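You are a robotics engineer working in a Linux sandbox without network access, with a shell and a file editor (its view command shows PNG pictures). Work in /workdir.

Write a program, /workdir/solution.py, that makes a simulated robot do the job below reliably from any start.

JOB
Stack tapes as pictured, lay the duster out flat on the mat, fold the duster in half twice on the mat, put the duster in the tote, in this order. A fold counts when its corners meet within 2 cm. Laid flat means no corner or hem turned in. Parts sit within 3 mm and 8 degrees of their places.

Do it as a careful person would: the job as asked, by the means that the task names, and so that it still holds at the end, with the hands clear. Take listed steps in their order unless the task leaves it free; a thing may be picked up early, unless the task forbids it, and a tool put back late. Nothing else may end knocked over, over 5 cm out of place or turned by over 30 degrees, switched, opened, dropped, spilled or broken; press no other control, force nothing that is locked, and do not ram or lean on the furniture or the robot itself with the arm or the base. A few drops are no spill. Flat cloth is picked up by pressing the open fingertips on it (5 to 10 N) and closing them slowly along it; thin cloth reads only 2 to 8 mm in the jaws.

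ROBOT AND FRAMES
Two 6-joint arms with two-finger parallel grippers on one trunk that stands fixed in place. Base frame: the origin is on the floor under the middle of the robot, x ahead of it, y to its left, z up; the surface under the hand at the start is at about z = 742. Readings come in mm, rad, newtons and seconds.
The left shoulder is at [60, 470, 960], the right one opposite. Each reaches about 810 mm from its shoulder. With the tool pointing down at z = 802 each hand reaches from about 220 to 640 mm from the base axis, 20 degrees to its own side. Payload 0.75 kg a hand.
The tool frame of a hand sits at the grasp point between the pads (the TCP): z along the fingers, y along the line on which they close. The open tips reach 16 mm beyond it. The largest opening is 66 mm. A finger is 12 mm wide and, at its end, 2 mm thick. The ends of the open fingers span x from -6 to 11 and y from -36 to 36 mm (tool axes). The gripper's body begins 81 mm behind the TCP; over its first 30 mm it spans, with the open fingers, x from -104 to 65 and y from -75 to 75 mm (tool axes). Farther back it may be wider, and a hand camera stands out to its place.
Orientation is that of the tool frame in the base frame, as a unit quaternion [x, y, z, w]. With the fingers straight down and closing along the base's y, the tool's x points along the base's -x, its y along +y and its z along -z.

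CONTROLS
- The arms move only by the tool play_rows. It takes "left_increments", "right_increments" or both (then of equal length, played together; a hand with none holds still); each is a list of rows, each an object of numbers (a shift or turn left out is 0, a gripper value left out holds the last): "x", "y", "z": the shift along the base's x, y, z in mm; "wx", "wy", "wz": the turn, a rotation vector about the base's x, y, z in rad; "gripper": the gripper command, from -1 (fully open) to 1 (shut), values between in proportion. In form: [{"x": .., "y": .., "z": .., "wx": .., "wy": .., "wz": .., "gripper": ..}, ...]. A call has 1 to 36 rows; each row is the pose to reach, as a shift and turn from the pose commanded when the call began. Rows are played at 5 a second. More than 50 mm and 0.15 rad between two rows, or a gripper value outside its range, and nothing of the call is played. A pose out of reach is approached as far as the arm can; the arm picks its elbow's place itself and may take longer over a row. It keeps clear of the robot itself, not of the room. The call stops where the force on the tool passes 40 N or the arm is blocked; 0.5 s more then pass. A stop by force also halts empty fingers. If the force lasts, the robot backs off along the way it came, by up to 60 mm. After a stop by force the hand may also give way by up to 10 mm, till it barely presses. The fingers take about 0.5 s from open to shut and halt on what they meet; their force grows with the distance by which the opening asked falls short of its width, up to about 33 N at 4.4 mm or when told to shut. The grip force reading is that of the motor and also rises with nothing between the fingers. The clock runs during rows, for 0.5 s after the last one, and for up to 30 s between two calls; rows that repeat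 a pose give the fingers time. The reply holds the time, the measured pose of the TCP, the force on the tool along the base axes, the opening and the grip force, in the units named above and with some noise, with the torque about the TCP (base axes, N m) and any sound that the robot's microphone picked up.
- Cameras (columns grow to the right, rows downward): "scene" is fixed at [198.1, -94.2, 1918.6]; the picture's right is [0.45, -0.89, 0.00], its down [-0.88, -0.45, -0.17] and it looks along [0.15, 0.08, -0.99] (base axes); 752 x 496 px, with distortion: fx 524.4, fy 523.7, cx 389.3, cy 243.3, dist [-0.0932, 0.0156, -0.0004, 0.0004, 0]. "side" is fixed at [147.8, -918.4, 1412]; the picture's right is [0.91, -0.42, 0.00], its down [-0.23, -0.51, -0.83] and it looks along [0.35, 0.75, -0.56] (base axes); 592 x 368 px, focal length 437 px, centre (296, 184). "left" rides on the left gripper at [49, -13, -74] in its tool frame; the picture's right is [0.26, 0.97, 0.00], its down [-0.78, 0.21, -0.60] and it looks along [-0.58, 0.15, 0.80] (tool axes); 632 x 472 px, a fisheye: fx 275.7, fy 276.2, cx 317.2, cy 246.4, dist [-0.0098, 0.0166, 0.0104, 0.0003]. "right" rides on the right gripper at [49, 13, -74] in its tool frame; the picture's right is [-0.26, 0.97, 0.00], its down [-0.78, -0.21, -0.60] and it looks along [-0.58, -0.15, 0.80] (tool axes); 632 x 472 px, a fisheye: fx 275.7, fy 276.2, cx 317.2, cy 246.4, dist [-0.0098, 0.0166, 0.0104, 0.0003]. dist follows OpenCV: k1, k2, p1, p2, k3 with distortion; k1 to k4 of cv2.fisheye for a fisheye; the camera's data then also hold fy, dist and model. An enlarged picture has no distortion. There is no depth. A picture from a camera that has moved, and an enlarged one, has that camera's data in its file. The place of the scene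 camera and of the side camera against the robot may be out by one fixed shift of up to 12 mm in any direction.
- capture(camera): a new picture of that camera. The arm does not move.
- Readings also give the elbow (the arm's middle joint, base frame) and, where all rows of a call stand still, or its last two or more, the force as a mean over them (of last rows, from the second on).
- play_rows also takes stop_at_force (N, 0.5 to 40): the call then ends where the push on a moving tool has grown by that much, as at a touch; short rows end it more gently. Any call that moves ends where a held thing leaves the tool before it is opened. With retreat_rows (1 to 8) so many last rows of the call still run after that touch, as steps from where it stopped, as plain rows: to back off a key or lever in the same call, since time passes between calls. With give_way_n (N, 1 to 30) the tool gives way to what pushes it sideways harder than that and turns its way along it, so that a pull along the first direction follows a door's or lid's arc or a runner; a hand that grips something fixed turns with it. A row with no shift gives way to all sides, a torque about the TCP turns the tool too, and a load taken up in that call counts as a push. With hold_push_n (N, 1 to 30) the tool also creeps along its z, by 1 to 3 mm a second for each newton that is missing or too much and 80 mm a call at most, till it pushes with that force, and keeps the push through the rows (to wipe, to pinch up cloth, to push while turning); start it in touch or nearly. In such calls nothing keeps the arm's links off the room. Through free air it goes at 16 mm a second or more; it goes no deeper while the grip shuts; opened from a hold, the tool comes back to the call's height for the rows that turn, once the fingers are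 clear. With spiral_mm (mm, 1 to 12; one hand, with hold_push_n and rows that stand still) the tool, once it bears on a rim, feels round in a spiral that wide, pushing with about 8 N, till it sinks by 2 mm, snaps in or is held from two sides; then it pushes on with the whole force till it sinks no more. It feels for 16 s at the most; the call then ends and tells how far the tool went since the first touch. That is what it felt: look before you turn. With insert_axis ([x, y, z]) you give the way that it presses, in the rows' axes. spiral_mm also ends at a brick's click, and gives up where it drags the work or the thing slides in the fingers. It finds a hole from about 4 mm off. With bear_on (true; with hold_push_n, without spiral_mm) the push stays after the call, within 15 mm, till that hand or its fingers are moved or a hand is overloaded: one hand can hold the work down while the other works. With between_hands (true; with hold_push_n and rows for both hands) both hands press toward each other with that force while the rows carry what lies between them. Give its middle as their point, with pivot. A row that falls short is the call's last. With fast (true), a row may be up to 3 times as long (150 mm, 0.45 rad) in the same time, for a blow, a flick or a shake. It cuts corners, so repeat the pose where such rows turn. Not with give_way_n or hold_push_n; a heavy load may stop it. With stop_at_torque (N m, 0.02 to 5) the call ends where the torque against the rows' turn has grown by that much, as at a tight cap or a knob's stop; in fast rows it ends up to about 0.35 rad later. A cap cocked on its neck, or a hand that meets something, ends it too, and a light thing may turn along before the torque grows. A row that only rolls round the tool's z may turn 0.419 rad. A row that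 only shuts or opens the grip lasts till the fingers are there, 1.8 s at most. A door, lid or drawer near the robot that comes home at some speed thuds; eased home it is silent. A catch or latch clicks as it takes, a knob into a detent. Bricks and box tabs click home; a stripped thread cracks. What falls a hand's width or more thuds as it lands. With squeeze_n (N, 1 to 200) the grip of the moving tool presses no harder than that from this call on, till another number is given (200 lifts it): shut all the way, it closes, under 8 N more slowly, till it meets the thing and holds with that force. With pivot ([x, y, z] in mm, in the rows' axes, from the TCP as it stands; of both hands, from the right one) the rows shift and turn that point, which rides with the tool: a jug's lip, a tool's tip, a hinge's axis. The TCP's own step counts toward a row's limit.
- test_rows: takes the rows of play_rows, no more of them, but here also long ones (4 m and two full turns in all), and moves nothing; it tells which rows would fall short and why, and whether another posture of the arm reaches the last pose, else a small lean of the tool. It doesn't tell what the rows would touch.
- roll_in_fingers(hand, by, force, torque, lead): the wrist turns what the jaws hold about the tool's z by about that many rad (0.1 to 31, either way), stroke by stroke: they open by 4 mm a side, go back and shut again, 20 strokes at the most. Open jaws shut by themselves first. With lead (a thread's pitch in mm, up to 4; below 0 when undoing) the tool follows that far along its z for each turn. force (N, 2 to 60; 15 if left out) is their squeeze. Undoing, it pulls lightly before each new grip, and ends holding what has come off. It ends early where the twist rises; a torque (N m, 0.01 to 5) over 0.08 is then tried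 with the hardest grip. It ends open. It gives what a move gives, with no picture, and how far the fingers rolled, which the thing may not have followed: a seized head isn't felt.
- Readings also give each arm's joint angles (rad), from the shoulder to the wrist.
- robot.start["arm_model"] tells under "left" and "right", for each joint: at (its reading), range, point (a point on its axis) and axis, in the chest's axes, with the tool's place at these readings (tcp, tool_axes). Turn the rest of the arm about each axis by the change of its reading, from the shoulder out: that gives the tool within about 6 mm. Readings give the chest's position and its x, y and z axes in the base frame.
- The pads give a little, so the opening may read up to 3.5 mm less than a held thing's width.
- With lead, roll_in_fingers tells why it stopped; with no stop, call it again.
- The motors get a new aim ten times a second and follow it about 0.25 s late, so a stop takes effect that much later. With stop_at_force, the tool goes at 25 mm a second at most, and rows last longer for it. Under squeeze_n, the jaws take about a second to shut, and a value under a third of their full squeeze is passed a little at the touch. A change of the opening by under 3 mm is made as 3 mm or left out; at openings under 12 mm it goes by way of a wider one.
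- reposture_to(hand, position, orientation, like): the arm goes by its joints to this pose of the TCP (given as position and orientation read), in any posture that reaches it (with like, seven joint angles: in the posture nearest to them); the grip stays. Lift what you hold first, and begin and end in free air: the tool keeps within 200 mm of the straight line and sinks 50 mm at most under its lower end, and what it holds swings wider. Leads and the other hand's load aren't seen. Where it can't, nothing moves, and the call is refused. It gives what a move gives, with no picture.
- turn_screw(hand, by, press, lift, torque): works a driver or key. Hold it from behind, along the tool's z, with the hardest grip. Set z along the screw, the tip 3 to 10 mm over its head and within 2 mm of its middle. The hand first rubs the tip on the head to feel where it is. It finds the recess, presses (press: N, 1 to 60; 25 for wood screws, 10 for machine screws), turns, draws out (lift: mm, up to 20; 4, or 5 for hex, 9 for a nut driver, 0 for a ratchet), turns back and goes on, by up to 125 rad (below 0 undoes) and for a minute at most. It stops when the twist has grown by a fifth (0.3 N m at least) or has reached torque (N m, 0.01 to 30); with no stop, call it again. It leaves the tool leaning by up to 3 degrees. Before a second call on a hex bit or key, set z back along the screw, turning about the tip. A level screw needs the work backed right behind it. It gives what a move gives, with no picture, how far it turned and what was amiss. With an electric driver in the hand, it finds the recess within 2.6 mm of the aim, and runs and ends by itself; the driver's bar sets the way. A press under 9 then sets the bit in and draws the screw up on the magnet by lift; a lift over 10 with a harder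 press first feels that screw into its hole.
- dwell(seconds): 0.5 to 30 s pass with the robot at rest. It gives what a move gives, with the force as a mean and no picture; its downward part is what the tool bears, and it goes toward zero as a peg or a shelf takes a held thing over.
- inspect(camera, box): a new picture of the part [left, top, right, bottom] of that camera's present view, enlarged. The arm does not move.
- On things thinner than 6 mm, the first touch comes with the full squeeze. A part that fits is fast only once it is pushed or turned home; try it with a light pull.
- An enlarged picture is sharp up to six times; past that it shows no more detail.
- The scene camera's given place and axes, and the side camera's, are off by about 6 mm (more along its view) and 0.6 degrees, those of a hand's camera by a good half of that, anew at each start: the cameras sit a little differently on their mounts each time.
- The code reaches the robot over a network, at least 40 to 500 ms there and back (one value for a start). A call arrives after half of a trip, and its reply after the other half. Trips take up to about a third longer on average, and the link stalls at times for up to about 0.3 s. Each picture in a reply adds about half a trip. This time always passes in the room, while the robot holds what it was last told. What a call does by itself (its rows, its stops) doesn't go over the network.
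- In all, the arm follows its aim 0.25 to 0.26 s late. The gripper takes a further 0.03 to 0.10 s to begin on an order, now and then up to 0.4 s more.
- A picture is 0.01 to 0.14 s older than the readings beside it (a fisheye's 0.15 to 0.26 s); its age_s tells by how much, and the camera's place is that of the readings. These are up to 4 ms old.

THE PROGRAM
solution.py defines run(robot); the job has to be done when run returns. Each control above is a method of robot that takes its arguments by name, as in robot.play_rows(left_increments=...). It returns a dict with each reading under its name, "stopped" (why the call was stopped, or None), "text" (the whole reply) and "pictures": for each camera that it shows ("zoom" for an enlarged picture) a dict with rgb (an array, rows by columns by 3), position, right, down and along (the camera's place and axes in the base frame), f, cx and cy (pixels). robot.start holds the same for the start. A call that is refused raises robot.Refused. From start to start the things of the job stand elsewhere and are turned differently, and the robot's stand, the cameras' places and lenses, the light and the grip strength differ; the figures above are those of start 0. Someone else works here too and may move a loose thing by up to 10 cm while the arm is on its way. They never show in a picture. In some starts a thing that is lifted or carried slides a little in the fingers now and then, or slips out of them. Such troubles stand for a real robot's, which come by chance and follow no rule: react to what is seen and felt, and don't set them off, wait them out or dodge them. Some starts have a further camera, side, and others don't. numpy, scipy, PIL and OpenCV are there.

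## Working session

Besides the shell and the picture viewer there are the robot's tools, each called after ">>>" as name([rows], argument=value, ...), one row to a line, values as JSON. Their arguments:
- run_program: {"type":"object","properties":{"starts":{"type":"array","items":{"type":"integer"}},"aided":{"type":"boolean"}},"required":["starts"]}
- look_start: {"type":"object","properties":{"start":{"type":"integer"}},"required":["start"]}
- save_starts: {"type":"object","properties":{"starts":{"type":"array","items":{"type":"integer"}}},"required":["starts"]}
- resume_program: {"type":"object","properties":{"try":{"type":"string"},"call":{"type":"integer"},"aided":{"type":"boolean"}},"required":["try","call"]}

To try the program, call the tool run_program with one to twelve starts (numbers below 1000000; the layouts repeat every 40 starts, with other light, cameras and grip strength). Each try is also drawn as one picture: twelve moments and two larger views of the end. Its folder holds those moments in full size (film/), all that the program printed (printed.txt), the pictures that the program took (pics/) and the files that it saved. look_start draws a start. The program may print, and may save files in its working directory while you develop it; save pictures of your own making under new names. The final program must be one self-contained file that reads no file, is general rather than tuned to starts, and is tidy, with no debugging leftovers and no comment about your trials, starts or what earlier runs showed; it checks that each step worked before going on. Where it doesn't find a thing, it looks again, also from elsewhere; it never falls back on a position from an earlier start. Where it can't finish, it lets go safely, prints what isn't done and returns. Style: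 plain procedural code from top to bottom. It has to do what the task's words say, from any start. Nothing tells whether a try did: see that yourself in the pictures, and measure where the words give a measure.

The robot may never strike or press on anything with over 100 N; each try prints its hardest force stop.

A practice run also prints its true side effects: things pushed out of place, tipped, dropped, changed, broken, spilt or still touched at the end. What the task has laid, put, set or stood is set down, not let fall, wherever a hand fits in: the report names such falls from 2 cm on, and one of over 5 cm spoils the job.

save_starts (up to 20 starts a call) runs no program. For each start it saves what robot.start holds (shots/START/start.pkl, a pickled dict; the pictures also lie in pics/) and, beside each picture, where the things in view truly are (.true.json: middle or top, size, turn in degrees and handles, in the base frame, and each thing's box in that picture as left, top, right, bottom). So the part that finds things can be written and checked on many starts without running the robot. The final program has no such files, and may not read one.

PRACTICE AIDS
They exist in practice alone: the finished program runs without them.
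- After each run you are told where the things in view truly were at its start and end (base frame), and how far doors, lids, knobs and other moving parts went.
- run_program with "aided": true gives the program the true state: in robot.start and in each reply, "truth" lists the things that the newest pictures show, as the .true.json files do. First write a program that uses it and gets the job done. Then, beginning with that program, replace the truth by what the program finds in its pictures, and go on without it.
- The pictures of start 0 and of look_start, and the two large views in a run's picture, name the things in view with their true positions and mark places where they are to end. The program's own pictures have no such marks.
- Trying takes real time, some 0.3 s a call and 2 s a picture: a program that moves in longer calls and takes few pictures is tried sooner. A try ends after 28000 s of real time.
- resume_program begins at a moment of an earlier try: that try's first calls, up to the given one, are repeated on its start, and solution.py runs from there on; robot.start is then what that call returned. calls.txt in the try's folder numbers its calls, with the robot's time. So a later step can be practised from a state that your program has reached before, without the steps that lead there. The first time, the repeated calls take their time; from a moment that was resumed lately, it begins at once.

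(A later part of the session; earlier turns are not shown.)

```bash
cd /workdir; cat src/f_cloth.py src/g_grip.py
```

```text
# ---------------------------------------------------------------- seeing the duster

def yellowness(colours):
    red, green, blue = np.moveaxis(colours, -1, 0)
    return (np.minimum(red, 1.15 * green) - blue) / (np.maximum(red, green) + 20) * (green > 0.5 * red)


def cloth_outline(pic, middle, half, z=MAT_Z + 2, least_area=6000):
    """The outline of the largest yellow patch, anticlockwise with a point every mm, or None."""
    colours, origin = plan_view(pic, middle, half, z, 1.0)
    mask = (smooth(yellowness(colours), 0.8) > 0.3).astype(np.uint8)
    mask = cv2.morphologyEx(mask, cv2.MORPH_OPEN, np.ones((3, 3), np.uint8))
    contours = cv2.findContours(mask, cv2.RETR_EXTERNAL, cv2.CHAIN_APPROX_NONE)[0]
    if not contours or max(map(cv2.contourArea, contours)) < least_area:
        return None
    points = max(contours, key=cv2.contourArea)[:, 0, ::-1] + origin
    if cv2.contourArea(points.astype(np.float32), True) < 0:
        points = points[::-1]
    points = gaussian_filter1d(points, 1.2, axis=0, mode="wrap")
    closed = np.vstack([points, points[:1]])
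    run = np.r_[0, np.cumsum(norm(np.diff(closed, axis=0)))]
    return np.column_stack([np.interp(np.arange(0, run[-1], 1.0), run, closed[:, i]) for i in (0, 1)])


def see_duster(idle=HANDS):
    """Take the idle hands out of the view; a close picture of the duster and its outline."""
    park(idle)
    for camera in ("scene", "scene", "left", "right"):
        rough = cloth_outline(look(camera), on_mat(0, 60), (280, 600))
        if rough is None:
            continue
        middle = (rough.min(0) + rough.max(0)) / 2
        radius = norm(rough - middle).max() + 25
        pic = look_closely(at(middle, MAT_Z), radius)
        outline = cloth_outline(pic, middle, radius)
        if outline is not None:
            log_cloth(pic, outline)  # DEV
            return pic, outline
    raise Unfinished("the duster was not found")


def openness(outline):
    """The share of the whole duster's area that the outline holds."""
    return cv2.contourArea(outline.astype(np.float32)) / DUSTER_SIDE ** 2


def angles_along(outline, span):
    """The inner angle at each point of the outline, between the points span mm before and after it."""
    before, after = np.roll(outline, span, 0) - outline, np.roll(outline, -span, 0) - outline
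    return (bearing(before.T) - bearing(after.T)) % (2 * np.pi)


def hem_likeness(pic, outline):
    """How much each point of the outline looks like a bare hem, from 0 to 1.

    Unlike most folds a hem runs straight, has no shading along its rim and cuts the twill at 45 degrees."""
    inward = across(unit(np.roll(outline, -6, 0) - np.roll(outline, 6, 0)).T).T
    places = outline[:, None] + np.arange(2, 21)[:, None] * inward[:, None]
    pixels = project(pic, np.insert(places.reshape(-1, 2), 2, MAT_Z + 2, axis=1)).reshape(places.shape)
    strip = np.log(np.nan_to_num(sample(pic["rgb"][..., :2].sum(2, dtype=float), pixels)) + 5)
    shading = np.ptp(gaussian_filter1d(strip[:, :9], 6, axis=0, mode="wrap"), axis=1)
    ripple = (smooth(strip, 1) - smooth(strip, 3))[:, 1:]
    ripple /= np.sqrt(smooth(ripple ** 2, 4) + 0.005 ** 2)
    run, depth = np.indices(ripple.shape)
    waves = [np.exp(2j * np.pi * (run + slope * depth) / TWILL_PITCH) for slope in (-1, 1)]
    twill = np.max([abs(gaussian_filter1d((ripple * wave).mean(1), 13, mode="wrap")) for wave in waves], axis=0)
    bend = angles_along(outline, 10) - np.pi
    return gaussian_filter1d(np.exp(-(shading / 0.065) ** 2 - (bend / 0.35) ** 2) * np.minimum(twill / 0.16, 1), 5, mode="wrap")


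def stretch(outline, first, last):
    """The part of the outline from one index to another."""
    return np.roll(outline, -first, 0)[:(last - first) % len(outline) + 1]


def bulge(points):
    """How far points stray from the line between the first and the last."""
    return abs((points - points[0]) @ across(unit(points[-1] - points[0]))).max()


def fit_box(outline):
    """The corners, anticlockwise, where the four main sides of a roughly oblong outline meet."""
    corners = cv2.boxPoints(cv2.minAreaRect(outline.astype(np.float32))).astype(float)
    corners = corners if cv2.contourArea(corners.astype(np.float32), True) > 0 else corners[::-1]
    for _ in range(2):
        ends = [norm(outline - corner).argmin() for corner in corners]
        lines = []
        for first, last in zip(ends, np.roll(ends, -1)):
            side = stretch(outline, first, last)
            side = side[len(side) // 7:len(side) - len(side) // 7]
            if len(side) < 20:
                return corners
            lines.append(cv2.fitLine(side.astype(np.float32), cv2.DIST_HUBER, 0, 0.01, 0.01).reshape(2, 2))
        for k in range(4):
            (way, point), (next_way, next_point) = lines[k - 1], lines[k]
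            if abs(across(next_way) @ way) > 0.5:
                corners[k] = point + way * (across(next_way) @ (next_point - point)) / (across(next_way) @ way)
    return corners


def depths_in(outline, corners):
    """How deep each point of the outline lies within the polygon with these corners."""
    return np.array([cv2.pointPolygonTest(corners.astype(np.float32), (float(x), float(y)), True) for x, y in outline])


def box_misfit(outline, corners):
    """How far the outline stays from each corner, and how far it strays from the sides."""
    return np.array([norm(outline - corner).min() for corner in corners]), abs(depths_in(outline, corners)).max()


def from_mat(points):
    """Places in the mat's own axes."""
    middle, yaw = state["mat"]
    return (np.asarray(points)[..., :2] - middle) @ np.array([heading(yaw), across(heading(yaw))]).T


def sides_of(corners):
    return norm(np.roll(corners, -1, 0) - corners)


def overhang(points):
    """How far points lie outside the mat."""
    return (abs(from_mat(points)) - MAT_HALF).max()


def lies_flat(outline, tolerance):
    """Whether the outline is the whole square on the mat, with every corner out."""
    corners = fit_box(outline)
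    gaps, stray = box_misfit(outline, corners)
    note('flat? open %.3f' % openness(outline), 'sides', sides_of(corners), 'gaps', gaps, 'stray %.1f' % stray, 'at', from_mat(corners).round().tolist())  # DEV
    return (openness(outline) > 0.98 - tolerance / 600 and sides_of(corners).min() > DUSTER_SIDE - 4 - 0.6 * tolerance
            and max(*gaps, stray) < tolerance and overhang(corners) < 8)


def weave_at(pic, corner, axes, reach, z):
    """The cloth's fine speckle round a corner, a pixel a mm along two axes from -reach to 50 + reach."""
    steps = np.arange(-reach, 50 + reach, 0.5)
    places = corner + steps[:, None, None] * axes[0] + steps[None, :, None] * axes[1]
    pixels = project(pic, np.insert(places.reshape(-1, 2), 2, z, axis=1)).reshape(places.shape).astype(np.float32)
    colours = cv2.remap(pic["rgb"].astype(np.float32), pixels, None, cv2.INTER_LINEAR)
    shade = smooth(np.log(colours[..., :2].sum(2) + 5), 1.0)[::2, ::2]
    cloth = cv2.erode((yellowness(colours)[::2, ::2] > 0.3).astype(np.float32), np.ones((5, 5), np.uint8))
    return np.clip(shade - smooth(shade * cloth, 2.2) / np.maximum(smooth(cloth, 2.2), 1e-3), -0.03, 0.03) * cloth


def inward_axes(corners, index):
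    """The directions of the two sides that leave a box's corner, at right angles."""
    first = unit(unit(corners[(index + 1) % 4] - corners[index]) - across(unit(corners[index - 1] - corners[index])))
    return np.array([first, across(first)])


def note_weave(outline):
    """Note the speckle at the flat duster's corners, by which they are known when they lie on other layers."""
    corners = fit_box(outline)
    weaves = [weave_at(look_closely(at(corners[i] + 25 * inward_axes(corners, i).sum(0), MAT_Z), 65), corners[i], inward_axes(corners, i), 0, MAT_Z + 2)
              for i in np.argsort(from_mat(corners)[:, 0])]
    state["weave"] = dict(near=weaves[:2], far=weaves[2:])


def top_corner(outline, towards, hem, z):
    """Where the top layer has a corner of the flat duster's near or far hem, at the outline's corner that lies towards a bearing; or None."""
    corners, reach = fit_box(outline), 36
    index = np.argmax(corners @ heading(towards))
    corner, axes = corners[index], inward_axes(corners, index)
    pic = look_closely(at(corner + 25 * axes.sum(0), MAT_Z), 75)
    best = (0.0,)
    for angle in np.radians(np.arange(-15, 16, 3)):
        turned = axes @ np.array([heading(angle), across(heading(angle))])
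        view = weave_at(pic, corner, turned, reach, z)
        for weave in state["weave"][hem] + [weave.T for weave in state["weave"][hem]]:
            score = cv2.matchTemplate(view[10:, 10:], np.ascontiguousarray(weave[10:, 10:]), cv2.TM_CCORR_NORMED)
            if score.max() > best[0]:
                best = score.max(), corner + (np.array(np.unravel_index(score.argmax(), score.shape)) - reach) @ turned
                r, c = np.unravel_index(score.argmax(), score.shape); fine = cv2.matchTemplate(view[r:r + 28, c:c + 28], np.ascontiguousarray(weave[4:24, 4:24]), cv2.TM_CCORR_NORMED).max()  # DEV
    keep_pic('p_top', pic, corner=corner, axes=axes, weave=state['weave'], hem=hem); note('top corner', hem, 'score %.2f fine %.2f' % (best[0], fine), from_mat(best[1]), 'box', from_mat(corner))  # DEV
    return best[1] if best[0] > 0.33 else None


# ---------------------------------------------------------------- taking hold of the duster

def clear_of_body(pose):
    """Whether the gripper keeps clear of the plate on which the arms stand."""
    points = pose[0] + GRIPPER_HULL @ pose[1].T
    return not ((points[:, 0] < BODY_FRONT_X + 18) & (points[:, 2] < BODY_TOP_Z + 12)).any()


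def parting_lean(span):
    """How far two hands lean toward each other so that their bodies keep apart with the fingertips span apart."""
    return np.interp(span, (120, 240), (0.55, 0))


def keep_apart(left, right):
    """Whether the grippers at these poses leave a gap between them."""
    axis = at(unit((left[0] - right[0])[:2]), 0)
    return ((left[0] + GRIPPER_HULL @ left[1].T) @ axis).min() > ((right[0] + GRIPPER_HULL @ right[1].T) @ axis).max() + 8


def nearest():
    """The least x on the mat at which a hem can be taken, clear of the robot's body and of the mat's rim."""
    return max(-154, BODY_FRONT_X + 105 - state["mat"][0][0])


def spot_at(outline, index, freedom=0.8):
    """A place just inside the outline, the bearing that leads inward there, and how far a grip may turn from it."""
    point, before, after = (outline[(index + step) % len(outline)] for step in (0, -28, 28))
    inward = across(unit(unit(after - point) + unit(point - before)))
    return point + (17 if freedom > 0.6 else 10) * inward, bearing(inward), freedom


def plan_grip(hand, outline, spot, inside=GRIP_SPAN / 2 - GRIP_MARGIN, least=0.0):
    """The best way for the hand to take the cloth at a spot: (cost, place, rotation, inward direction), or None.

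    The place lies inside mm within the edge, and the hand leans by least or more."""
    anchor, middle, freedom = spot
    polygon, options = outline.astype(np.float32), []
    for angle in middle + np.linspace(-freedom, freedom, 9):
        way = heading(angle)
        depth = next((d for d in range(40) if cv2.pointPolygonTest(polygon, tuple(anchor - d * way), False) < 0), 40)
        place = anchor + (inside - depth) * way
        yaw = outward(hand, place) + wrap(angle + np.pi / 2 - outward(hand, place), np.pi)
        lean = least_lean(hand, at(place, MAT_Z), yaw, most=0.72, spare=12)
        lean = lean if lean is None else max(lean, least)
        on_table = from_mat(place)[0] > -MAT_HALF[0] - 5
        if lean is not None and on_table and clear_of_body(tip_pose(at(place, MAT_Z), turn(at(-0.08 * across(way), 0)) @ tool(yaw, lean))):
            options.append((lean + 0.4 * abs(angle - middle), place, tool(yaw, lean), way))
    return min(options, key=lambda option: option[0]) if options else None


def holds_cloth(hands):
    return all(1.0 < grip_width(hand) < 20 for hand in hands)


def roll_of(hand):
    """The slope of the line between the two fingertips."""
    return np.arcsin(where(hand)[1][2, 1])


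def press(rolls, push, rows=3):
    """Press the fingertips on the cloth at these slopes; returns each hand's slope and height."""
    paths = {}
    for hand, roll in rolls.items():
        place, rotation = aimed(hand)
        axis = unit(np.cross(rotation[:, 1], UP))
        paths[hand] = [tip_pose(place + rotation @ TIP, turn(np.clip(roll - roll_of(hand), -0.14, 0.14) * axis) @ rotation)] * rows
    play(paths, hold_push_n=push, insert_axis=[0, 0, -1])
    return {hand: np.array([roll_of(hand), tip(hand)[2]]) for hand in rolls}


def bed_fingers(hands, push=7.0):
    """Rock the pressing hands to find the slope at which they sink lowest, where both fingertips bear."""
    rolls = {hand: 0.0 for hand in hands}
    press(rolls, push, 7)
    for _ in range(2):
        up, down = (press({hand: rolls[hand] + rock for hand in hands}, push) for rock in (0.065, -0.065))
        shifts = {hand: (up[hand][0] + down[hand][0]) / 2 - (up[hand][1] - down[hand][1]) / grip_width(hand) - rolls[hand] for hand in hands}
        rolls = {hand: rolls[hand] + np.clip(shifts[hand], -0.07, 0.07) for hand in hands}
        note('bed', {h: (np.degrees([up[h][0], down[h][0], rolls[h]]).round(1).tolist(), round(float(up[h][1]), 2), round(float(down[h][1]), 2)) for h in hands})  # DEV
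        if max(map(abs, shifts.values())) < 0.04:
            break
    for _ in range(3):
        press(rolls, push)
        if max(abs(roll_of(hand) - rolls[hand]) for hand in hands) < 0.01:
            break


def hover(grips, opening):
    """Bring the fingertips over their places (hand: (xy, rotation))."""
    routes = {}
    for hand, (xy, rotation) in grips.items():
        above = at(xy - 90 * rotation[:2, 2], MAT_Z + 150)
        routes[hand] = [leaning(hand, above, rotation), leaning(hand, at(xy, MAT_Z + 60), rotation)]
    return move(routes, rest=1, widths={hand: opening for hand in grips})


def touch_down(grips):
    """Lower the fingertips onto their places (hand: (xy, rotation)) and bed them; tells whether they got there."""
    for height in (32, 15, 1):
        for hand in grips:
            trust_reading(hand)
        if not move({hand: [tip_pose(at(xy, MAT_Z + height), rotation)] for hand, (xy, rotation) in grips.items()}, step=12):
            return False
    for hand in grips: show(hand, 'near %s' % (tip(hand) - at(grips[hand][0], MAT_Z)))  # DEV
    bed_fingers(grips)
    return True


def shut_and_lift(hands):
    """Shut the fingers and raise the hands clear; tells whether every hand has the cloth."""
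    set_grip({hand: 0.0 for hand in hands}, 1)
    move({hand: [leaning(hand, aimed(hand)[0] + aimed(hand)[1] @ TIP + 45 * UP, aimed(hand)[1])] for hand in hands}, step=12, rest=1)
    for hand in hands:
        trust_reading(hand)
        show(hand, 'lifted')  # DEV
    return holds_cloth(hands)


def pinch_up(hands):
    """Close the pressing fingers slowly, which gathers the top layer, and lift."""
    for _ in range(4):
        start = max(map(grip_width, hands)) - 4
        openings = np.linspace(max(start, 12), 12, max(1, round((start - 7) / 5)))
        if play({hand: [aimed(hand)] * len(openings) for hand in hands}, {hand: openings for hand in hands}):
            break
        play({hand: [aimed(hand)] * 4 for hand in hands}, hold_push_n=7, insert_axis=[0, 0, -1])
    for hand in hands: show(hand, 'pinched')  # DEV
    return shut_and_lift(hands)


def outer_finger(hand, way):
    """The tip of the finger that lies against the direction way."""
    closing = where(hand)[1][:, 1]
    return tip(hand) - np.sign(closing[:2] @ way) * grip_width(hand) / 2 * closing


def scissor(ways, travels, steps):
    """Press with each hand's finger that lies against its direction and move it by the hand's travel.

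    Each step gives the share of that travel, the opening and the roll that lifts the other finger."""
    starts = {hand: (outer_finger(hand, way), where(hand)[1]) for hand, way in ways.items()}
    trace = {hand: [] for hand in ways}  # DEV
    for share, opening, roll in steps:
        paths = {}
        for hand, way in ways.items():
            start, rotation = starts[hand]
            rolled = turn(at(-roll * across(way), 0)) @ rotation
            finger = at(start[:2] + share * travels[hand], outer_finger(hand, way)[2])
            paths[hand] = [leaning(hand, finger + np.sign(rolled[:2, 1] @ way) * opening / 2 * rolled[:, 1], rolled)] * 3
        play(paths, {hand: opening for hand in ways}, hold_push_n=4, insert_axis=[0, 0, -1])
        for hand, way in ways.items(): d = outer_finger(hand, way) - starts[hand][0]; e = d[:2] - share * travels[hand]; trace[hand].append('%.0f/%.0f/%.0f' % (e @ way, e @ across(way), d[2]))  # DEV
    note('swept', {h: ' '.join(t) for h, t in trace.items()})  # DEV


def sweep_up(inward, span):
    """While one finger pins the cloth, the other sweeps up every layer of its edge (hand: direction into the cloth); then lift."""
    scissor(inward, {hand: (span - 8) * way for hand, way in inward.items()}, line((0, span, 0), (1, 12, 0.12), 6))
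    return shut_and_lift(inward)


def draw_out(goals, way):
    """Let go of a pleat beside a hem: the outer fingers press on its flap and draw it against way, to goals (hand: xy)."""
    play({hand: [aimed(hand)] * 5 for hand in goals}, hold_push_n=4, insert_axis=[0, 0, -1])
    scissor({hand: way for hand in goals}, {hand: goal - outer_finger(hand, way)[:2] for hand, goal in goals.items()},
            [(share, opening, 0.12) for share, opening in ((0.05, 12), (0.2, 17), (0.45, 25), (0.7, 30), (0.9, 30), (1, 30), (1, 30))])
    for hand in goals: snap(hand, 'drawn' + hand, (170, 90, 490, 330)) if DEV.get('pics') else 0  # DEV
    move({hand: [shifted(hand, 0, 60)] for hand in goals}, 15)


def take(plans, sweep=None):
    """Carry out planned grips (hand: plan), by a pinch or by a sweep that wide; tells whether every hand has the cloth."""
    grips = {hand: plan[1:3] for hand, plan in plans.items()}
    note('take', {h: (from_mat(p[1]).round().tolist(), round(float(np.degrees(bearing(p[3])))), round(float(norm(tilt_of(p[2]))), 2)) for h, p in plans.items()}, sweep)  # DEV
    held = (hover(grips, sweep or GRIP_SPAN) and touch_down(grips)
            and (sweep_up({hand: plan[3] for hand, plan in plans.items()}, sweep) if sweep else pinch_up(plans)))
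    state["missed"] = [] if held else state["missed"] + [plan[1] for plan in plans.values()]
    return held


def shifted(hand, by, height):
    """The hand's pose with the fingertips moved by a plane vector and set to a height over the mat."""
    place, rotation = aimed(hand)
    return tip_pose(at((place + rotation @ TIP)[:2] + by, MAT_Z + height), rotation)


def slide(goals):
    """Draw the top layer along under the pressing fingertips until they are at goals (hand: xy)."""
    for _ in range(4):
        rest = {hand: goal - tip(hand)[:2] for hand, goal in goals.items()}
        longest = max(map(norm, rest.values()))
        if longest < 2:
            break
        shares = np.minimum(np.arange(1, longest / 6 + 2) * 6 / longest, 1)
        if not play({hand: [shifted(hand, share * rest[hand], tip(hand)[2] - MAT_Z) for share in shares] for hand in goals},
                    hold_push_n=DEV.get('push', 3), insert_axis=[0, 0, -1]):
            break


def pat(grips, draws, goals):
    """Flatten the cloth at places (hand: (xy, rotation)) with shut fingers, then draw these spots to goals.

    The fingertips come down aslant and go on by draws (hand: plane vector), so that a curled edge trails behind them."""
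    for height, lead in ((50, 7), (24, 7), (13, 7), (2, 0)):
        over = {hand: (xy - lead * unit(draws[hand]), rotation) for hand, (xy, rotation) in grips.items()}
        if not (hover(over, 0) if height == 50 else move({hand: [tip_pose(at(xy, MAT_Z + height), rotation)] for hand, (xy, rotation) in over.items()}, 8)):
            return
        for hand in grips:
            trust_reading(hand, height > 20)
    play({hand: [aimed(hand)] * 3 for hand in grips}, hold_push_n=DEV.get('push', 3), insert_axis=[0, 0, -1])
    landed = {hand: tip(hand)[:2] - grips[hand][0] for hand in grips}
    z0 = {hand: round(tip(hand)[2] - MAT_Z, 1) for hand in grips}  # DEV
    slide({hand: grips[hand][0] + landed[hand] + draws[hand] for hand in grips})
    z1 = {hand: round(tip(hand)[2] - MAT_Z, 1) for hand in grips}  # DEV
    for hand in grips: snap(hand, 'pat', (190, 110, 450, 310)) if DEV.get('patpics') else 0  # DEV
    slide({hand: goals[hand] + landed[hand] for hand in grips})
    for hand in grips: note('patted', hand, 'landed', landed[hand], 'miss', tip(hand)[:2] - goals[hand] - landed[hand], 'z', z0[hand], z1[hand], round(tip(hand)[2] - MAT_Z, 1))  # DEV
    move({hand: [shifted(hand, 0, 50)] for hand in grips}, 15)


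def hand_yaw(hand):
    """The hand's yaw, counted from its arm's bearing so that it tells how far the wrist is wound."""
    place, rotation = aimed(hand)
    return outward(hand, place) + wrap(yaw_of(rotation) - outward(hand, place))


def carry(routes, yaws, step=25.0, rest=0):
    """Take the fingertips through points (hand: list), turning the hands evenly to yaws; tells whether they still hold."""
    poses = {}
    for hand, points in routes.items():
        start = hand_yaw(hand)
        poses[hand] = []
        for index, point in enumerate(points):
            twist = np.clip(start + (index + 1) / len(points) * (yaws[hand] - start) - outward(hand, point), -2.6, 2.6)
            gap = (routes.get(OTHER[hand], points)[index] - point)[:2]
            rotation = tool(outward(hand, point) + twist, parting_lean(norm(gap)) * (len(routes) > 1), bearing(gap))
            poses[hand].append(leaning(hand, point, rotation))
    move(poses, step, rest)
    return holds_cloth(routes)


def release(hands=HANDS):
    """Open the fingers slowly and draw the hands back, up and apart."""
    openings = np.linspace(14, 30, 3)
    play({hand: [aimed(hand)] * len(openings) for hand in hands}, {hand: openings for hand in hands})
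    routes = {}
    for hand in hands:
        place, rotation = aimed(hand)
        point = place + rotation @ TIP
        away = 45 * unit((point - tip(OTHER[hand]))[:2]) * (len(hands) > 1)
        routes[hand] = [leaning(hand, point + 60 * UP, rotation), leaning(hand, point + at(away - 70 * rotation[:2, 2], 130), rotation)]
    move(routes, 20)


def give_up(hands=HANDS):
    """Set down whatever the hands still hold and let go of it."""
    note('GIVE UP', {h: grip_width(h) for h in hands})  # DEV
    holding = [hand for hand in hands if 0.3 < grip_width(hand) < 20 and tip(hand)[2] > MAT_Z + 15]
    empty = [hand for hand in hands if hand not in holding]
    if empty:
        release(empty)
    if holding:
        park(empty)
        middle = np.mean([tip(hand) for hand in holding], axis=0)
        shift = at((on_mat(nearest() + 80, 0)[0], 0) - middle[:2], 0) * (middle[2] > MAT_Z + 100)
        carry({hand: [tip(hand) + shift, at(tip(hand) + shift, MAT_Z + 18)] for hand in holding}, {hand: hand_yaw(hand) for hand in holding})
        release(holding)
    return False
```

```bash
cd /workdir; cat src/h_spread.py src/i_fold.py
```

```text
# ---------------------------------------------------------------- laying the duster flat

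def hem_spot(outline, index):
    return spot_at(outline, index, 0.45)


def first_plan(hand, outline, merit, least, spot=hem_spot, top_only=False):
    """The hand's grip at the best point of the outline that it reaches and whose merit passes least, or None."""
    for place in state["missed"]:
        merit = merit - 0.4 * (norm(outline - place) < 35)
    for index in 5 * np.argsort(-merit[::5]):
        if merit[index] < least:
            break
        plan = plan_grip(hand, outline, spot(outline, index), GRIP_SPAN / 2 + (5 if top_only else -GRIP_MARGIN))
        if plan:
            note('choose', hand, 'merit %.2f of %.2f' % (merit[index], merit.max()))  # DEV
            return plan
    return None


def loose_end(hand, outline, hems, top_only=False):
    """A grip on a bare hem beside a corner, or else at the end that sticks out most; or None."""
    square = np.exp(-((angles_along(outline, 16) - 1.65) / 0.4) ** 2)
    corner = square * np.sqrt(np.roll(hems, 20) * np.roll(hems, -20))
    beside = np.max([np.roll(corner, sense * step) for sense in (-1, 1) for step in range(INSET - 6, INSET + 3)], axis=0)
    out = norm(outline - outline.mean(0))
    return (first_plan(hand, outline, np.sqrt(hems * beside) * (0.5 + out / 400), 0.3, top_only=top_only)
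            or first_plan(hand, outline, out / 200 + 0.25 * square, -1, spot_at, top_only))


def fetch(plan):
    """The right hand draws the duster to where the left one reaches it."""
    if not take({"right": plan}):
        return give_up(["right"])
    goal = at((on_mat(nearest() + 55, 0)[0], 90), MAT_Z + 10)
    carry({"right": [tip("right") + 160 * UP, goal + 160 * UP, goal]}, {"right": outward("right", goal)})
    release(["right"])


def trail_left(yaw):
    """The left hand hangs the duster up and trails it down leftward, which lays its lowest part bare."""
    start = at((on_mat(nearest() + 60, 0)[0], max(-140, on_mat(0, -185)[1])), MAT_Z + 420)
    end = at(start[:2] + (0, 550), MAT_Z + 22)
    top = at(tip("left")[:2] + 0.45 * (start - tip("left"))[:2], MAT_Z + 460)
    if not carry({"left": line(tip("left"), top, 4) + line(top, start, 4)}, {"left": yaw}, 35, 5):
        return False
    bend = start + (0, 130, -45)
    return carry({"left": line(start, bend, 2) + line(bend, end, 6)}, {"left": yaw}, 25, 1)


def open_out(plan):
    """Hold the duster by two hems and trail it down doubled askew, which lays a whole hem bare."""
    if not take({"left": plan}):
        return give_up(["left"])
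    yaws = sorted((0.0, -2.7), key=lambda yaw: abs(yaw - hand_yaw("left"))) + [-1.3]
    for yaw, least in zip(yaws, (0.45, 0.35, 0.15)):
        if not trail_left(yaw):
            return give_up(["left"])
        DEV['tag'] = 'T%.1f' % yaw  # DEV
        pic, outline = see_duster(["right"])
        DEV['tag'] = ''  # DEV
        apart = norm(outline - tip("left")[:2])
        note('tail %.0f' % apart.max())  # DEV
        if apart.max() < 0.9 * DUSTER_SIDE:
            break
        merit = hem_likeness(pic, outline) * np.interp(apart, (180, 250, 350, 410), (0, 1, 1, 0.35))
        second = first_plan("right", outline, merit, least)
        if second and take({"right": second}):
            return spread(False, True)
        if second:
            give_up(["right"])
            park(["right"])
    release(["left"])


def pull(hand):
    """The force across the arm's plane, where the joints' friction hardly shows."""
    force = np.array(state["reading"].get(hand + "_mean force", state["reading"][hand + "_wrist_force"]))
    return -SIDE[hand] * force[:2] @ across(heading(outward(hand, tip(hand))))


def carry_both(stops, span, yaws, step=25.0, rest=0):
    """Take the hands, span apart across the mat, through stops (x and y on the mat, height)."""
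    return carry({hand: [at(on_mat(x, y + SIDE[hand] * span / 2), MAT_Z + height) for x, y, height in stops] for hand in HANDS},
                 yaws, step, rest)


def spread(by_hem, away):
    """Lift the duster with both hands, draw it taut and trail it down over the mat, toward the robot or away from it."""
    held = (tip("left") - tip("right"))[:2]
    middle, span = (tip("left") + tip("right"))[:2] / 2, norm(held) - 6
    swing = wrap(state["mat"][1] + np.pi / 2 - bearing(held))
    yaws = {hand: hand_yaw(hand) + swing for hand in HANDS}
    free = DUSTER_SIDE - 20
    side = np.clip(-state["mat"][0][1], -12, 12) if by_hem else max(25, 20 - state["mat"][0][1])
    high = on_mat(-60, side)
    routes = {hand: [at(middle + share ** 2 * (high - middle) + SIDE[hand] * span / 2 * heading(bearing(held) + swing * share ** 2),
                        MAT_Z + (free + 30) * min(1, 1.3 * share)) for share in np.linspace(0.15, 1, 7)] for hand in HANDS}
    if not carry(routes, yaws, 30, 3):
        return give_up()
    while span < 1.45 * DUSTER_SIDE and pull("left") + pull("right") < 2.5 and holds_cloth(HANDS):
        note('  span', round(span), round(norm(tip('left') - tip('right')), 1), 'pull %.1f %.1f' % (pull('left'), pull('right')), grip_width('left'), grip_width('right'))  # DEV
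        span += 9
        carry_both([(-60, side, free + 30)], span, yaws, 30, 2)
    span = norm(tip("left") - tip("right")) - 3
    note('taut', round(span), 'away', away, 'swing %.2f' % swing, 'pull %.1f %.1f' % (pull('left'), pull('right')))  # DEV
    near = nearest() + TAB
    if away:
        end = near + min(DUSTER_SIDE, DUSTER_SIDE ** 2 / (span + INSET)) - 2 * TAB
        approach = [(-222, side, free + 30), (-222, side, end - near - 10)]
        trail = [(-120, side, end - near - 35), (end - 25, side, 32)]
    else:
        end = near
        approach = [(205, side, free + 30), (195, side, free + 8)]
        trail = [(85, side, free - 25), (end + 25, side, 32)]
    if not carry_both(approach, span, yaws, 25, 3):
        return give_up()
    for hand in HANDS:
        trust_reading(hand, 0.5)
    carry_both(trail, span, yaws, 22)
    for hand in HANDS:
        trust_reading(hand)
    carry_both([(end, side, 14)], span, yaws, 12, 1)
    for hand in HANDS: show(hand, 'down %s' % from_mat(tip(hand)))  # DEV
    release()


def hem_grips(outline, hems):
    """Grips for both hands, far apart on one straight hem, or None."""
    count, options, plans = len(outline), [], {}
    flaws = 1.5 * np.maximum(abs(angles_along(outline, INSET + 6) - np.pi), 0.3) ** 2 - 0.3 * hems
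    for place in state["missed"]:
        flaws += 0.25 * (norm(outline - place) < 16)
    for first in range(0, count, 5):
        for last in np.arange(first + 170, first + 280, 5) % count:
            hem = stretch(outline, first, last)
            length, likeness = norm(hem[-1] - hem[0]), stretch(hems, first, last).mean()
            if 0.9 * len(hem) < length < DUSTER_SIDE - 2 * INSET + 6 and likeness > 0.38 and bulge(hem) < 24:
                facing = across(unit(hem[-1] - hem[0]))[0]
                options.append((length / 200 + likeness + 0.15 * facing - flaws[first] - flaws[last], first, last))
    for merit, first, last in sorted(options, reverse=True):
        if merit < 1.4:
            break
        lean = round(parting_lean(norm(outline[first] - outline[last])), 1)
        for ends in ((first, last), (last, first)):
            if abs(wrap(bearing(outline[ends[0]] - outline[ends[1]]) - np.pi / 2)) < 1.9:
                for hand, index in zip(HANDS, ends):
                    if (hand, index, lean) not in plans:
                        plans[hand, index, lean] = plan_grip(hand, outline, hem_spot(outline, index), least=lean)
                pair = [plans[hand, index, lean] for hand, index in zip(HANDS, ends)]
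                if all(pair) and keep_apart(*(tip_pose(at(plan[1], MAT_Z), plan[2]) for plan in pair)):
                    note('hem merit %.2f of %.2f' % (merit, max(options)[0]), 'length %.0f' % norm(outline[first] - outline[last]), 'like %.2f' % stretch(hems, first, last).mean())  # DEV
                    return dict(zip(HANDS, pair))
    note('no hem', max(options, default=None))  # DEV
    return None


def smooth_dent(outline, patted):
    """Pat out the deepest dent of the outline that is not among the places patted twice; tells whether there was one."""
    depths = depths_in(outline, fit_box(outline))
    tried = sum((norm(outline - place) < 22 for place in patted), np.zeros(len(outline)))
    index = np.argmax(depths * (tried < 2))
    inside, draw, DEV['push'] = DEV['rng'].choice([10, 17]), DEV['rng'].choice([3, 12, 24]), int(DEV['rng'].choice([3, 6]))  # DEV
    plans = {hand: plan_grip(hand, outline, spot_at(outline, index, 0.3), inside) for hand in HANDS}
    plans = sorted(((plan, hand) for hand, plan in plans.items() if plan), key=lambda option: option[0][0])
    if depths[index] < 5.5 or not plans:
        return False
    (_, place, rotation, way), hand = plans[0]
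    patted.append(outline[index])
    note('PAT', hand, outline[index].round().tolist(), 'depth %.1f' % depths[index], 'inside', inside, 'draw', draw, 'push', DEV['push'], 'lean %.2f' % norm(tilt_of(rotation)))  # DEV
    pat({hand: (place, rotation)}, {hand: draw * way}, {hand: place - 5 * way})
    DEV['push'] = 3  # DEV
    return True


def lay_flat():
    """Open the duster step by step until it lies flat on the mat; its outline."""
    rounds, spreads, touch_ups, patted = 0, 0, 0, []
    for _ in range(DEV.get('steps', 40)):
        pic, outline = see_duster()
        if lies_flat(outline, 30) and len(patted) < 7 and smooth_dent(outline, patted):
            continue
        if lies_flat(outline, 12 + 3 * touch_ups):
            return outline
        hems, nearly, patted = hem_likeness(pic, outline), openness(outline) > 0.85, []
        plans = spreads < (5 if nearly else 3) and hem_grips(outline, hems)
        note('ACTION', 'hem' if plans else 'open')  # DEV
        if plans:
            spreads, touch_ups = spreads + 1, touch_ups + nearly
            if take(plans):
                spread(True, (outline.mean(0) - tip("right")[:2]) @ across((tip("left") - tip("right"))[:2]) > 0)
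            else:
                give_up()
            continue
        rounds, spreads = rounds + 1, 0
        plan = loose_end("left", outline, hems, rounds % 4 == 0)
        if plan:
            open_out(plan)
        elif loose_end("right", outline, hems):
            fetch(loose_end("right", outline, hems))
        else:
            break
    raise Unfinished("the duster could not be laid flat")


# ---------------------------------------------------------------- folding

def corner_in(pic, guess, out, side, z=MAT_Z + 3):
    """Where a picture shows the corner expected at guess, with edges facing out and side, and how much its tip is cut off; or None."""
    outline = cloth_outline(pic, guess - 15 * (out + side), 70, z, 1000)
    if outline is None:
        return None
    local = (outline - guess) @ np.array([out, side]).T
    inside = local[local.sum(1).argmax()] - local
    edges = [local[(abs(inside[:, 1 - i] - 14) < 7) & (inside[:, i] < 25), i] for i in (0, 1)]
    if min(map(len, edges)) == 0:
        return None
    around = local[norm(inside) < 50]
    return guess + edges[0].max() * out + edges[1].max() * side, (around.max(0).sum() - around.sum(1).max()) / np.sqrt(2)


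def hem_yaw(ends):
    """The bearing across a hem with these ends (hand: place), the left hand's end being on the left."""
    return bearing(ends["left"] - ends["right"]) - np.pi / 2


def see_corners(guesses, sense, tolerance, hands=HANDS):
    """Each hand looks at its corner of a hem that faces along its yaw (sense 1) or against it; the corners, or None."""
    way, corners = heading(hem_yaw(guesses)), dict(guesses)
    for hand in hands:
        pic = look(hand)
        found = corner_in(pic, guesses[hand], sense * way, SIDE[hand] * across(way))
        if tolerance > 30: keep_pic('p_' + hand, pic, guess=guesses[hand], way=way)  # DEV
        note('corner', hand, found and ((found[0] - guesses[hand]) @ np.array([way, across(way)]).T, from_mat(found[0]), round(float(found[1]), 1)))  # DEV
        if found is None or norm(found[0] - guesses[hand]) > tolerance:
            return None
        corners[hand], state["cut"][hand] = found
    return corners


def hem_rotation(hand, yaw):
    """The hand's rotation on a hem: closing across it, and leaning along it so that the wrists keep apart."""
    return tool(yaw - SIDE[hand] * np.pi / 2, state["hem"]["lean"][hand])


def hem_points(corners, ahead):
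    """Where the hands hold a hem with these corners, moved ahead along its yaw."""
    way = heading(hem_yaw(corners))
    return {hand: corners[hand] + ahead * way - SIDE[hand] * state["hem"]["inset"][hand] * across(way) for hand in HANDS}


def hem_at(middle, yaw):
    """The corners of the held hem when it has this middle and yaw."""
    return {hand: middle + SIDE[hand] * state["hem"]["length"] / 2 * across(heading(yaw)) for hand in HANDS}


def held_hem():
    """The middle of the held hem and the bearing across it."""
    tips, insets = {hand: tip(hand)[:2] for hand in HANDS}, state["hem"]["inset"]
    yaw = hem_yaw(tips)
    return (tips["left"] + tips["right"] + (insets["left"] - insets["right"]) * across(heading(yaw))) / 2, yaw


def carry_hem(stops, step=18.0, rest=0):
    """Take the held hem through stops (corners, ahead, height); tells whether both hands still have it."""
    move({hand: [leaning(hand, at(hem_points(corners, ahead)[hand], MAT_Z + height), hem_rotation(hand, hem_yaw(corners)))
                 for corners, ahead, height in stops] for hand in HANDS}, step, rest)
    return holds_cloth(HANDS)


def take_hem(corners, insets, leans, reach, span, close):
    """Pick up the hem between these corners (hand: xy) with both hands; tells whether they have it.

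    The fingers land span apart, the inner ones reach mm from the hem, and close(inward) shuts and lifts them."""
    hem = state["hem"] = dict(inset=dict(insets), lean=leans, reach={})
    empty = HANDS

    def grips():
        return {hand: (hem_points(corners, reach - span / 2)[hand], hem_rotation(hand, hem_yaw(corners))) for hand in empty}

    for _ in range(3):
        corners = hover(grips(), span) and see_corners(corners, -1, 25, empty)
        if not corners or not touch_down(grips()):
            return False
        corners = see_corners(corners, -1, 7, empty) or corners
        way = heading(hem_yaw(corners))
        hem.setdefault("span", norm(tip("left") - tip("right")))
        for hand in empty:
            hem["inset"][hand] = SIDE[hand] * (corners[hand] - tip(hand)[:2]) @ across(way)
            hem["reach"][hand] = (tip(hand)[:2] - corners[hand]) @ way + span / 2
        note('hold', {k: {h: round(float(state['hem'][k][h]), 1) for h in HANDS} for k in ('reach', 'inset')}, round(state['hem']['span']))  # DEV
        close({hand: way for hand in empty})
        empty = [hand for hand in HANDS if not holds_cloth([hand])]
        if not empty:
            hem["length"] = hem["span"] + sum(hem["inset"].values())
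            return True
        if len(empty) == 1:
            move({OTHER[empty[0]]: [shifted(OTHER[empty[0]], 0, 12)]}, 12)
    return False


def see_target(guesses, sense, tab):
    """Hold the hem back from the one with corners near guesses, on which it is to lie, and look at these corners."""
    held = carry_hem([(guesses, -(tab + 75) * sense, 78)], rest=2)
    keep_state('mid'); mark_top() if sense < 0 else 0  # DEV
    return held and see_corners(guesses, sense, 70)


def lay_on(corners, sense, tab, left_share):
    """Bring the held hem down, tab short of the one with these corners, along its yaw (sense 1) or against it.

    left_share is the weight of the left corner against the right one in lining the hems up."""
    yaw = hem_yaw(corners)
    middle = corners["right"] + left_share * (corners["left"] - corners["right"])
    corners = hem_at(middle + (0.5 - left_share) * state["hem"]["length"] * across(heading(yaw)), yaw)
    for distance, height in ((tab + 28, 42), (tab + 11, 25), (tab, 15)):
        for hand in HANDS:
            trust_reading(hand)
        carry_hem([(corners, -distance * sense, height)], 12, 1)
    for hand in HANDS: note('low', hand, from_mat(tip(hand)), (tip(hand) - at(hem_points(corners, -tab * sense)[hand], MAT_Z + 15)) @ turn(hem_yaw(corners) * UP), grip_width(hand))  # DEV
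    keep_state('low')  # DEV
    return holds_cloth(HANDS)


def near_end(outline):
    """The two corners (hand: xy) of the outline's side that faces the robot."""
    corners = fit_box(outline)
    right, left = sorted(corners[np.argsort(from_mat(corners)[:, 0])[:2]], key=lambda corner: corner[1])
    return dict(left=left, right=right)


def open_hand():
    """The hand on whose side the folded duster's open edges lie: the side to which the mat stands."""
    return "left" if state["mat"][0][1] > 0 else "right"


def fold_place():
    """The middle of the first fold's open hem and the bearing across it: askew, so that both hands reach it steeply."""
    side = SIDE[open_hand()]
    far_y = side * min(side * on_mat(0, side * (MAT_HALF[1] - 15))[1], 245)
    near = np.array([on_mat(nearest(), 0)[0], far_y - side * DUSTER_SIDE * np.sin(FOLD_SKEW)])
    return near + DUSTER_SIDE / 2 * heading(side * FOLD_SKEW), side * (FOLD_SKEW - np.pi / 2)


def trail_lower_half(goal, yaw):
    """Hang the duster up and trail half of it down, its hem's middle aimed at goal; the corners of that hem, or None."""
    free, half, run_up, guesses = DUSTER_SIDE - 44, DUSTER_SIDE / 2, DEV.get('run_up', 80), hem_at(goal, yaw)
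    start, start_yaw = held_hem()
    rise = [(hem_at(start + share ** 2 * (goal - start), start_yaw + share ** 2 * (yaw - start_yaw)), -run_up * share ** 2,
             (free + 22) * min(1, 0.15 + 1.15 * share)) for share in np.linspace(0.15, 1, 7)]
    for stops, step, rest in ((rise, 30, 5), ([(guesses, 12 - run_up, free + 8), (guesses, 60, free - 28), (guesses, 95, free - 45),
                                               (guesses, half + 10, free - half)], 18, 0)):
        if not carry_hem(stops, step, rest):
            return None
        for hand in HANDS:
            trust_reading(hand, 0.5)
            show(hand, 'trail')  # DEV
    return see_target(guesses, -1, 32)


def fold_once(outline):
    """Hang the flat duster up by its near hem, turn it and lay it down doubled over, the crease toward the tote.

    Returns the corners of the lower half."""
    inset = DEV.get('inset', 20)
    if not take_hem(near_end(outline), dict(left=inset, right=inset), dict(left=0.0, right=0.0), 48, GRIP_SPAN + 2, pinch_up):
        return give_up()
    state["hem"]["length"] += DEV.get('taut', 6)
    goal, yaw = fold_place()
    for _ in range(3):
        corners = trail_lower_half(goal, yaw)
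        if not holds_cloth(HANDS):
            return give_up()
        if corners and max(state["cut"].values()) < 14 and norm(corners["left"] - corners["right"]) > DUSTER_SIDE - 24:
            break
        note('RELAND')  # DEV
    if not corners:
        return give_up()
    yaw = hem_yaw(corners)
    top = hem_at((corners["left"] + corners["right"]) / 2 + DEV.get('shear', 0) * across(heading(yaw)), yaw)
    near = OTHER[open_hand()]
    state["hem"]["lean"][near] = least_lean(near, at(hem_points(top, 10)[near], MAT_Z), yaw - SIDE[near] * np.pi / 2, spare=20) or 0.0
    for stops in (((80, 55), (DEV.get('over', 66), 38)), ((DEV.get('over', 66) + 6, 22), (DEV.get('over', 66) + 27, 6))):
        for hand in HANDS:
            trust_reading(hand, 0.6)
        if not carry_hem([(top, ahead, height) for ahead, height in stops], 10, 1):
            return give_up()
        note('pull %.1f %.1f' % (pull('left'), pull('right')), 'span %.0f' % (norm(tip('left') - tip('right')) + sum(state['hem']['inset'].values())), grip_width('left'), grip_width('right'))  # DEV
    keep_state('low'); tc('down')  # DEV
    draw_out({hand: point + (state["hem"]["reach"][hand] - 48) * heading(yaw) for hand, point in hem_points(top, DEV.get('flap', 25)).items()}, heading(yaw))
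    release()
    return corners


def line_up(below, bearings, hem, z):
    """Draw the top layer's corners onto those below (hand: xy); the outline, and how far each stays off or None."""
    for attempt in range(3):
        outline = see_duster()[1]
        tops = {hand: top_corner(outline, bearings[hand], hem, z) for hand in below}
        if any(top is None for top in tops.values()):
            return outline, None
        misses = {hand: tops[hand] - below[hand] for hand in below}
        note('MISSES', misses); pairs() if len(below) > 1 else 0  # DEV
        if attempt == 2 or max(map(norm, misses.values())) < 6 and attempt:
            return outline, misses
        inward = {hand: -heading(bearings[hand]) for hand in below}
        grips = {hand: (tops[hand] + 22 * inward[hand], leaning(hand, at(tops[hand], MAT_Z), state["rotations"][hand])[1]) for hand in below}
        pat(grips, {hand: 4 * inward[hand] for hand in below}, {hand: below[hand] + 22 * inward[hand] for hand in below})


def layer_left_behind(hand, way):
    """Whether the hand's camera shows cloth on the mat behind the edge that it holds, which is moving along way."""
    pic = look(hand)
    colours, _ = plan_view(pic, tip(hand)[:2] - 50 * way, 12, MAT_Z + 2, 1.0)
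    keep_pic('p_behind', pic, tip=tip(hand), way=way); note('behind %.2f' % (yellowness(colours) > 0.3).mean())  # DEV
    return (yellowness(colours) > 0.3).mean() > 0.3


def draw_nearer(start, yaw):
    """Draw the oblong by its end, which lay at start, until both hands reach over its other end; the corners expected there, or None."""
    for length in range(int(DUSTER_SIDE), 0, -10):
        guesses = hem_at(start + length * heading(yaw), yaw)
        if all(in_reach(hand, tip_pose(at(point, MAT_Z + 15), hem_rotation(hand, yaw)), 15) for hand, point in hem_points(guesses, -45).items()):
            break
    room = min(point[0] - BODY_FRONT_X - 90 for point in hem_points(guesses, 0).values()) / np.cos(yaw)
    back = np.clip(room, 190, DEV.get('back', 250))
    height = np.interp(back, (190, 220, 250), (170, 143, 105))
    note('draw', length, 'back', back)  # DEV
    if not carry_hem([(guesses, (60 - length - back) / 2, 0.7 * height), (guesses, -back, height)], rest=1):
        return None
    held_report('drawn')  # DEV
    for hand in HANDS:
        trust_reading(hand, 0.5)
    return carry_hem([(guesses, -165, min(145, height + 20))]) and guesses


def iron_hem(way):
    """Let go of a hem that was turned over along way, and stroke it flat with the opening fingers."""
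    play({hand: [aimed(hand)] * 3 for hand in HANDS}, {hand: [14, 20, 24] for hand in HANDS})
    move({hand: [shifted(hand, 0, 60)] for hand in HANDS}, 15)
    snap(open_hand(), 'a')  # DEV
    aside = {hand: DEV.get('aside', 14) * SIDE[hand] * across(way) * (hand == open_hand()) for hand in HANDS}
    move({hand: [shifted(hand, aside[hand] - back * way, height) for back, height in ((45, 60), (45, 17), (14, 15))] for hand in HANDS},
         12, 1, {hand: 0 for hand in HANDS})
    play({hand: [aimed(hand)] * 5 for hand in HANDS}, hold_push_n=4, insert_axis=[0, 0, -1])
    scissor({hand: way for hand in HANDS}, {hand: 0 * way for hand in HANDS}, line((0, 0, DEV.get('iron', 0.04)), (0, 64, DEV.get('iron', 0.04)), 5))
    move({hand: [shifted(hand, 0, 60)] for hand in HANDS}, 15)
    snap(open_hand(), 'b')  # DEV


def fold_again(outline):
    """Draw the oblong nearer by its near end, then turn that end over onto the other; the open corner below, or None."""
    span, first, second, ends = DEV.get('sweep', 52), open_hand(), OTHER[open_hand()], near_end(outline)
    inset = DEV.get('inset2', 28); lean = 0.52 + (inset - 28) * 0.0055
    if not take_hem(ends, {first: inset, second: 8}, {first: lean - 0.04, second: lean + 0.04}, span - GRIP_MARGIN, span,
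                    lambda inward: sweep_up(inward, span)):
        return give_up()
    keep_state('held'); held_report('held'); snap(first, 'held', (170, 90, 490, 330))  # DEV
    start = (ends["left"] + ends["right"]) / 2
    yaw = bearing(fit_box(outline).mean(0) - start)
    carry_hem([(hem_at(start, yaw), 85, 50)], rest=1)
    if layer_left_behind(first, heading(yaw)):
        carry_hem([(hem_at(start, yaw), 20, 15)], rest=1)
        return give_up()
    tab = state["hem"]["reach"][first] + DEV.get('tab', 6)
    guesses = draw_nearer(start, yaw)
    corners = guesses and see_target(guesses, 1, tab)
    if not corners or not lay_on(corners, 1, tab, float(first == "left")):
        return give_up()
    held_report('low'); snap(first, 'low', (170, 90, 490, 330))  # DEV
    iron_hem(heading(held_hem()[1]))
    release()
    return corners[first]


def is_folded(outline, length):
    """Whether the outline is a neat oblong of this length and half the duster's width."""
    corners = fit_box(outline)
    gaps, stray = box_misfit(outline, corners)
    excess = np.sort(sides_of(corners)) - np.repeat([DUSTER_SIDE / 2, length], 2)
    note('folded? open %.3f' % openness(outline), 'sides', sides_of(corners), 'gaps', gaps, 'stray %.1f' % stray, 'at', from_mat(corners).round().tolist())  # DEV
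    return -20 < excess.min() and excess.max() < 20 and stray < 20


# ---------------------------------------------------------------- into the tote

def put_in_tote(outline):
    """Sweep up the folded duster's last crease, lift it over the rim and trail it down in the tote."""
    ends, span = near_end(outline), DEV.get('tote_span', 60)
    yaw = hem_yaw(ends)
    plan = plan_grip("right", outline, ((ends["left"] + ends["right"]) / 2 + 10 * heading(yaw), yaw, 0.1), span / 2 - GRIP_MARGIN)
    if not plan or not take({"right": plan}, span):
        return give_up(["right"])
    keep_state('held'); snap('right', 'tote', (150, 60, 480, 320))  # DEV
    free, start = DUSTER_SIDE / 2 - span + GRIP_MARGIN, tip("right")[:2]
    if not carry({"right": [at(start + 25 * heading(yaw), MAT_Z + free - 20), at(start + 50 * heading(yaw), MAT_Z + free + 55)]}, {"right": hand_yaw("right")}, 20):
        return give_up(["right"])
    yaws = {"right": hand_yaw("right") + wrap(state["tote"][1] - yaw)}
    carry({"right": line(tip("right"), at(tote_point(135, 0), MAT_Z + free + 55), 4)}, yaws, 20, 3)
    f2_report('hung'); keep_pic('p_side', look('scene'))  # DEV
    for stops in (((128, free + 25), (100, free - 2), (45, free - 30), (5, 45)), ((-10, 14),)):
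        trust_reading("right", 0.7)
        carry({"right": [at(tote_point(x, 0), TOTE_FLOOR_Z + height) for x, height in stops]}, yaws, 12, 1)
    held = holds_cloth(["right"])
    f2_report('landed')  # DEV
    release(["right"])
    return held


def take_from_tote(outline):
    """Lift the duster out of the tote and put it back on the mat."""
    place = tote_point(45, 0)
    inside = outline[(abs((outline - place) @ np.array([heading(state["tote"][1]), across(heading(state["tote"][1]))]).T) < 110).all(1)]
    if len(inside) > 100:
        place = inside.mean(0)
        if take({"right": (0, place, reaching("right", at(place, MAT_Z - 12))[1], heading(0))}):
            goal = at(on_mat(nearest() + 70, 0), MAT_Z + 12)
            carry({"right": [tip("right") + 260 * UP, goal + 270 * UP, goal]}, {"right": outward("right", goal)})
        give_up(["right"])
```

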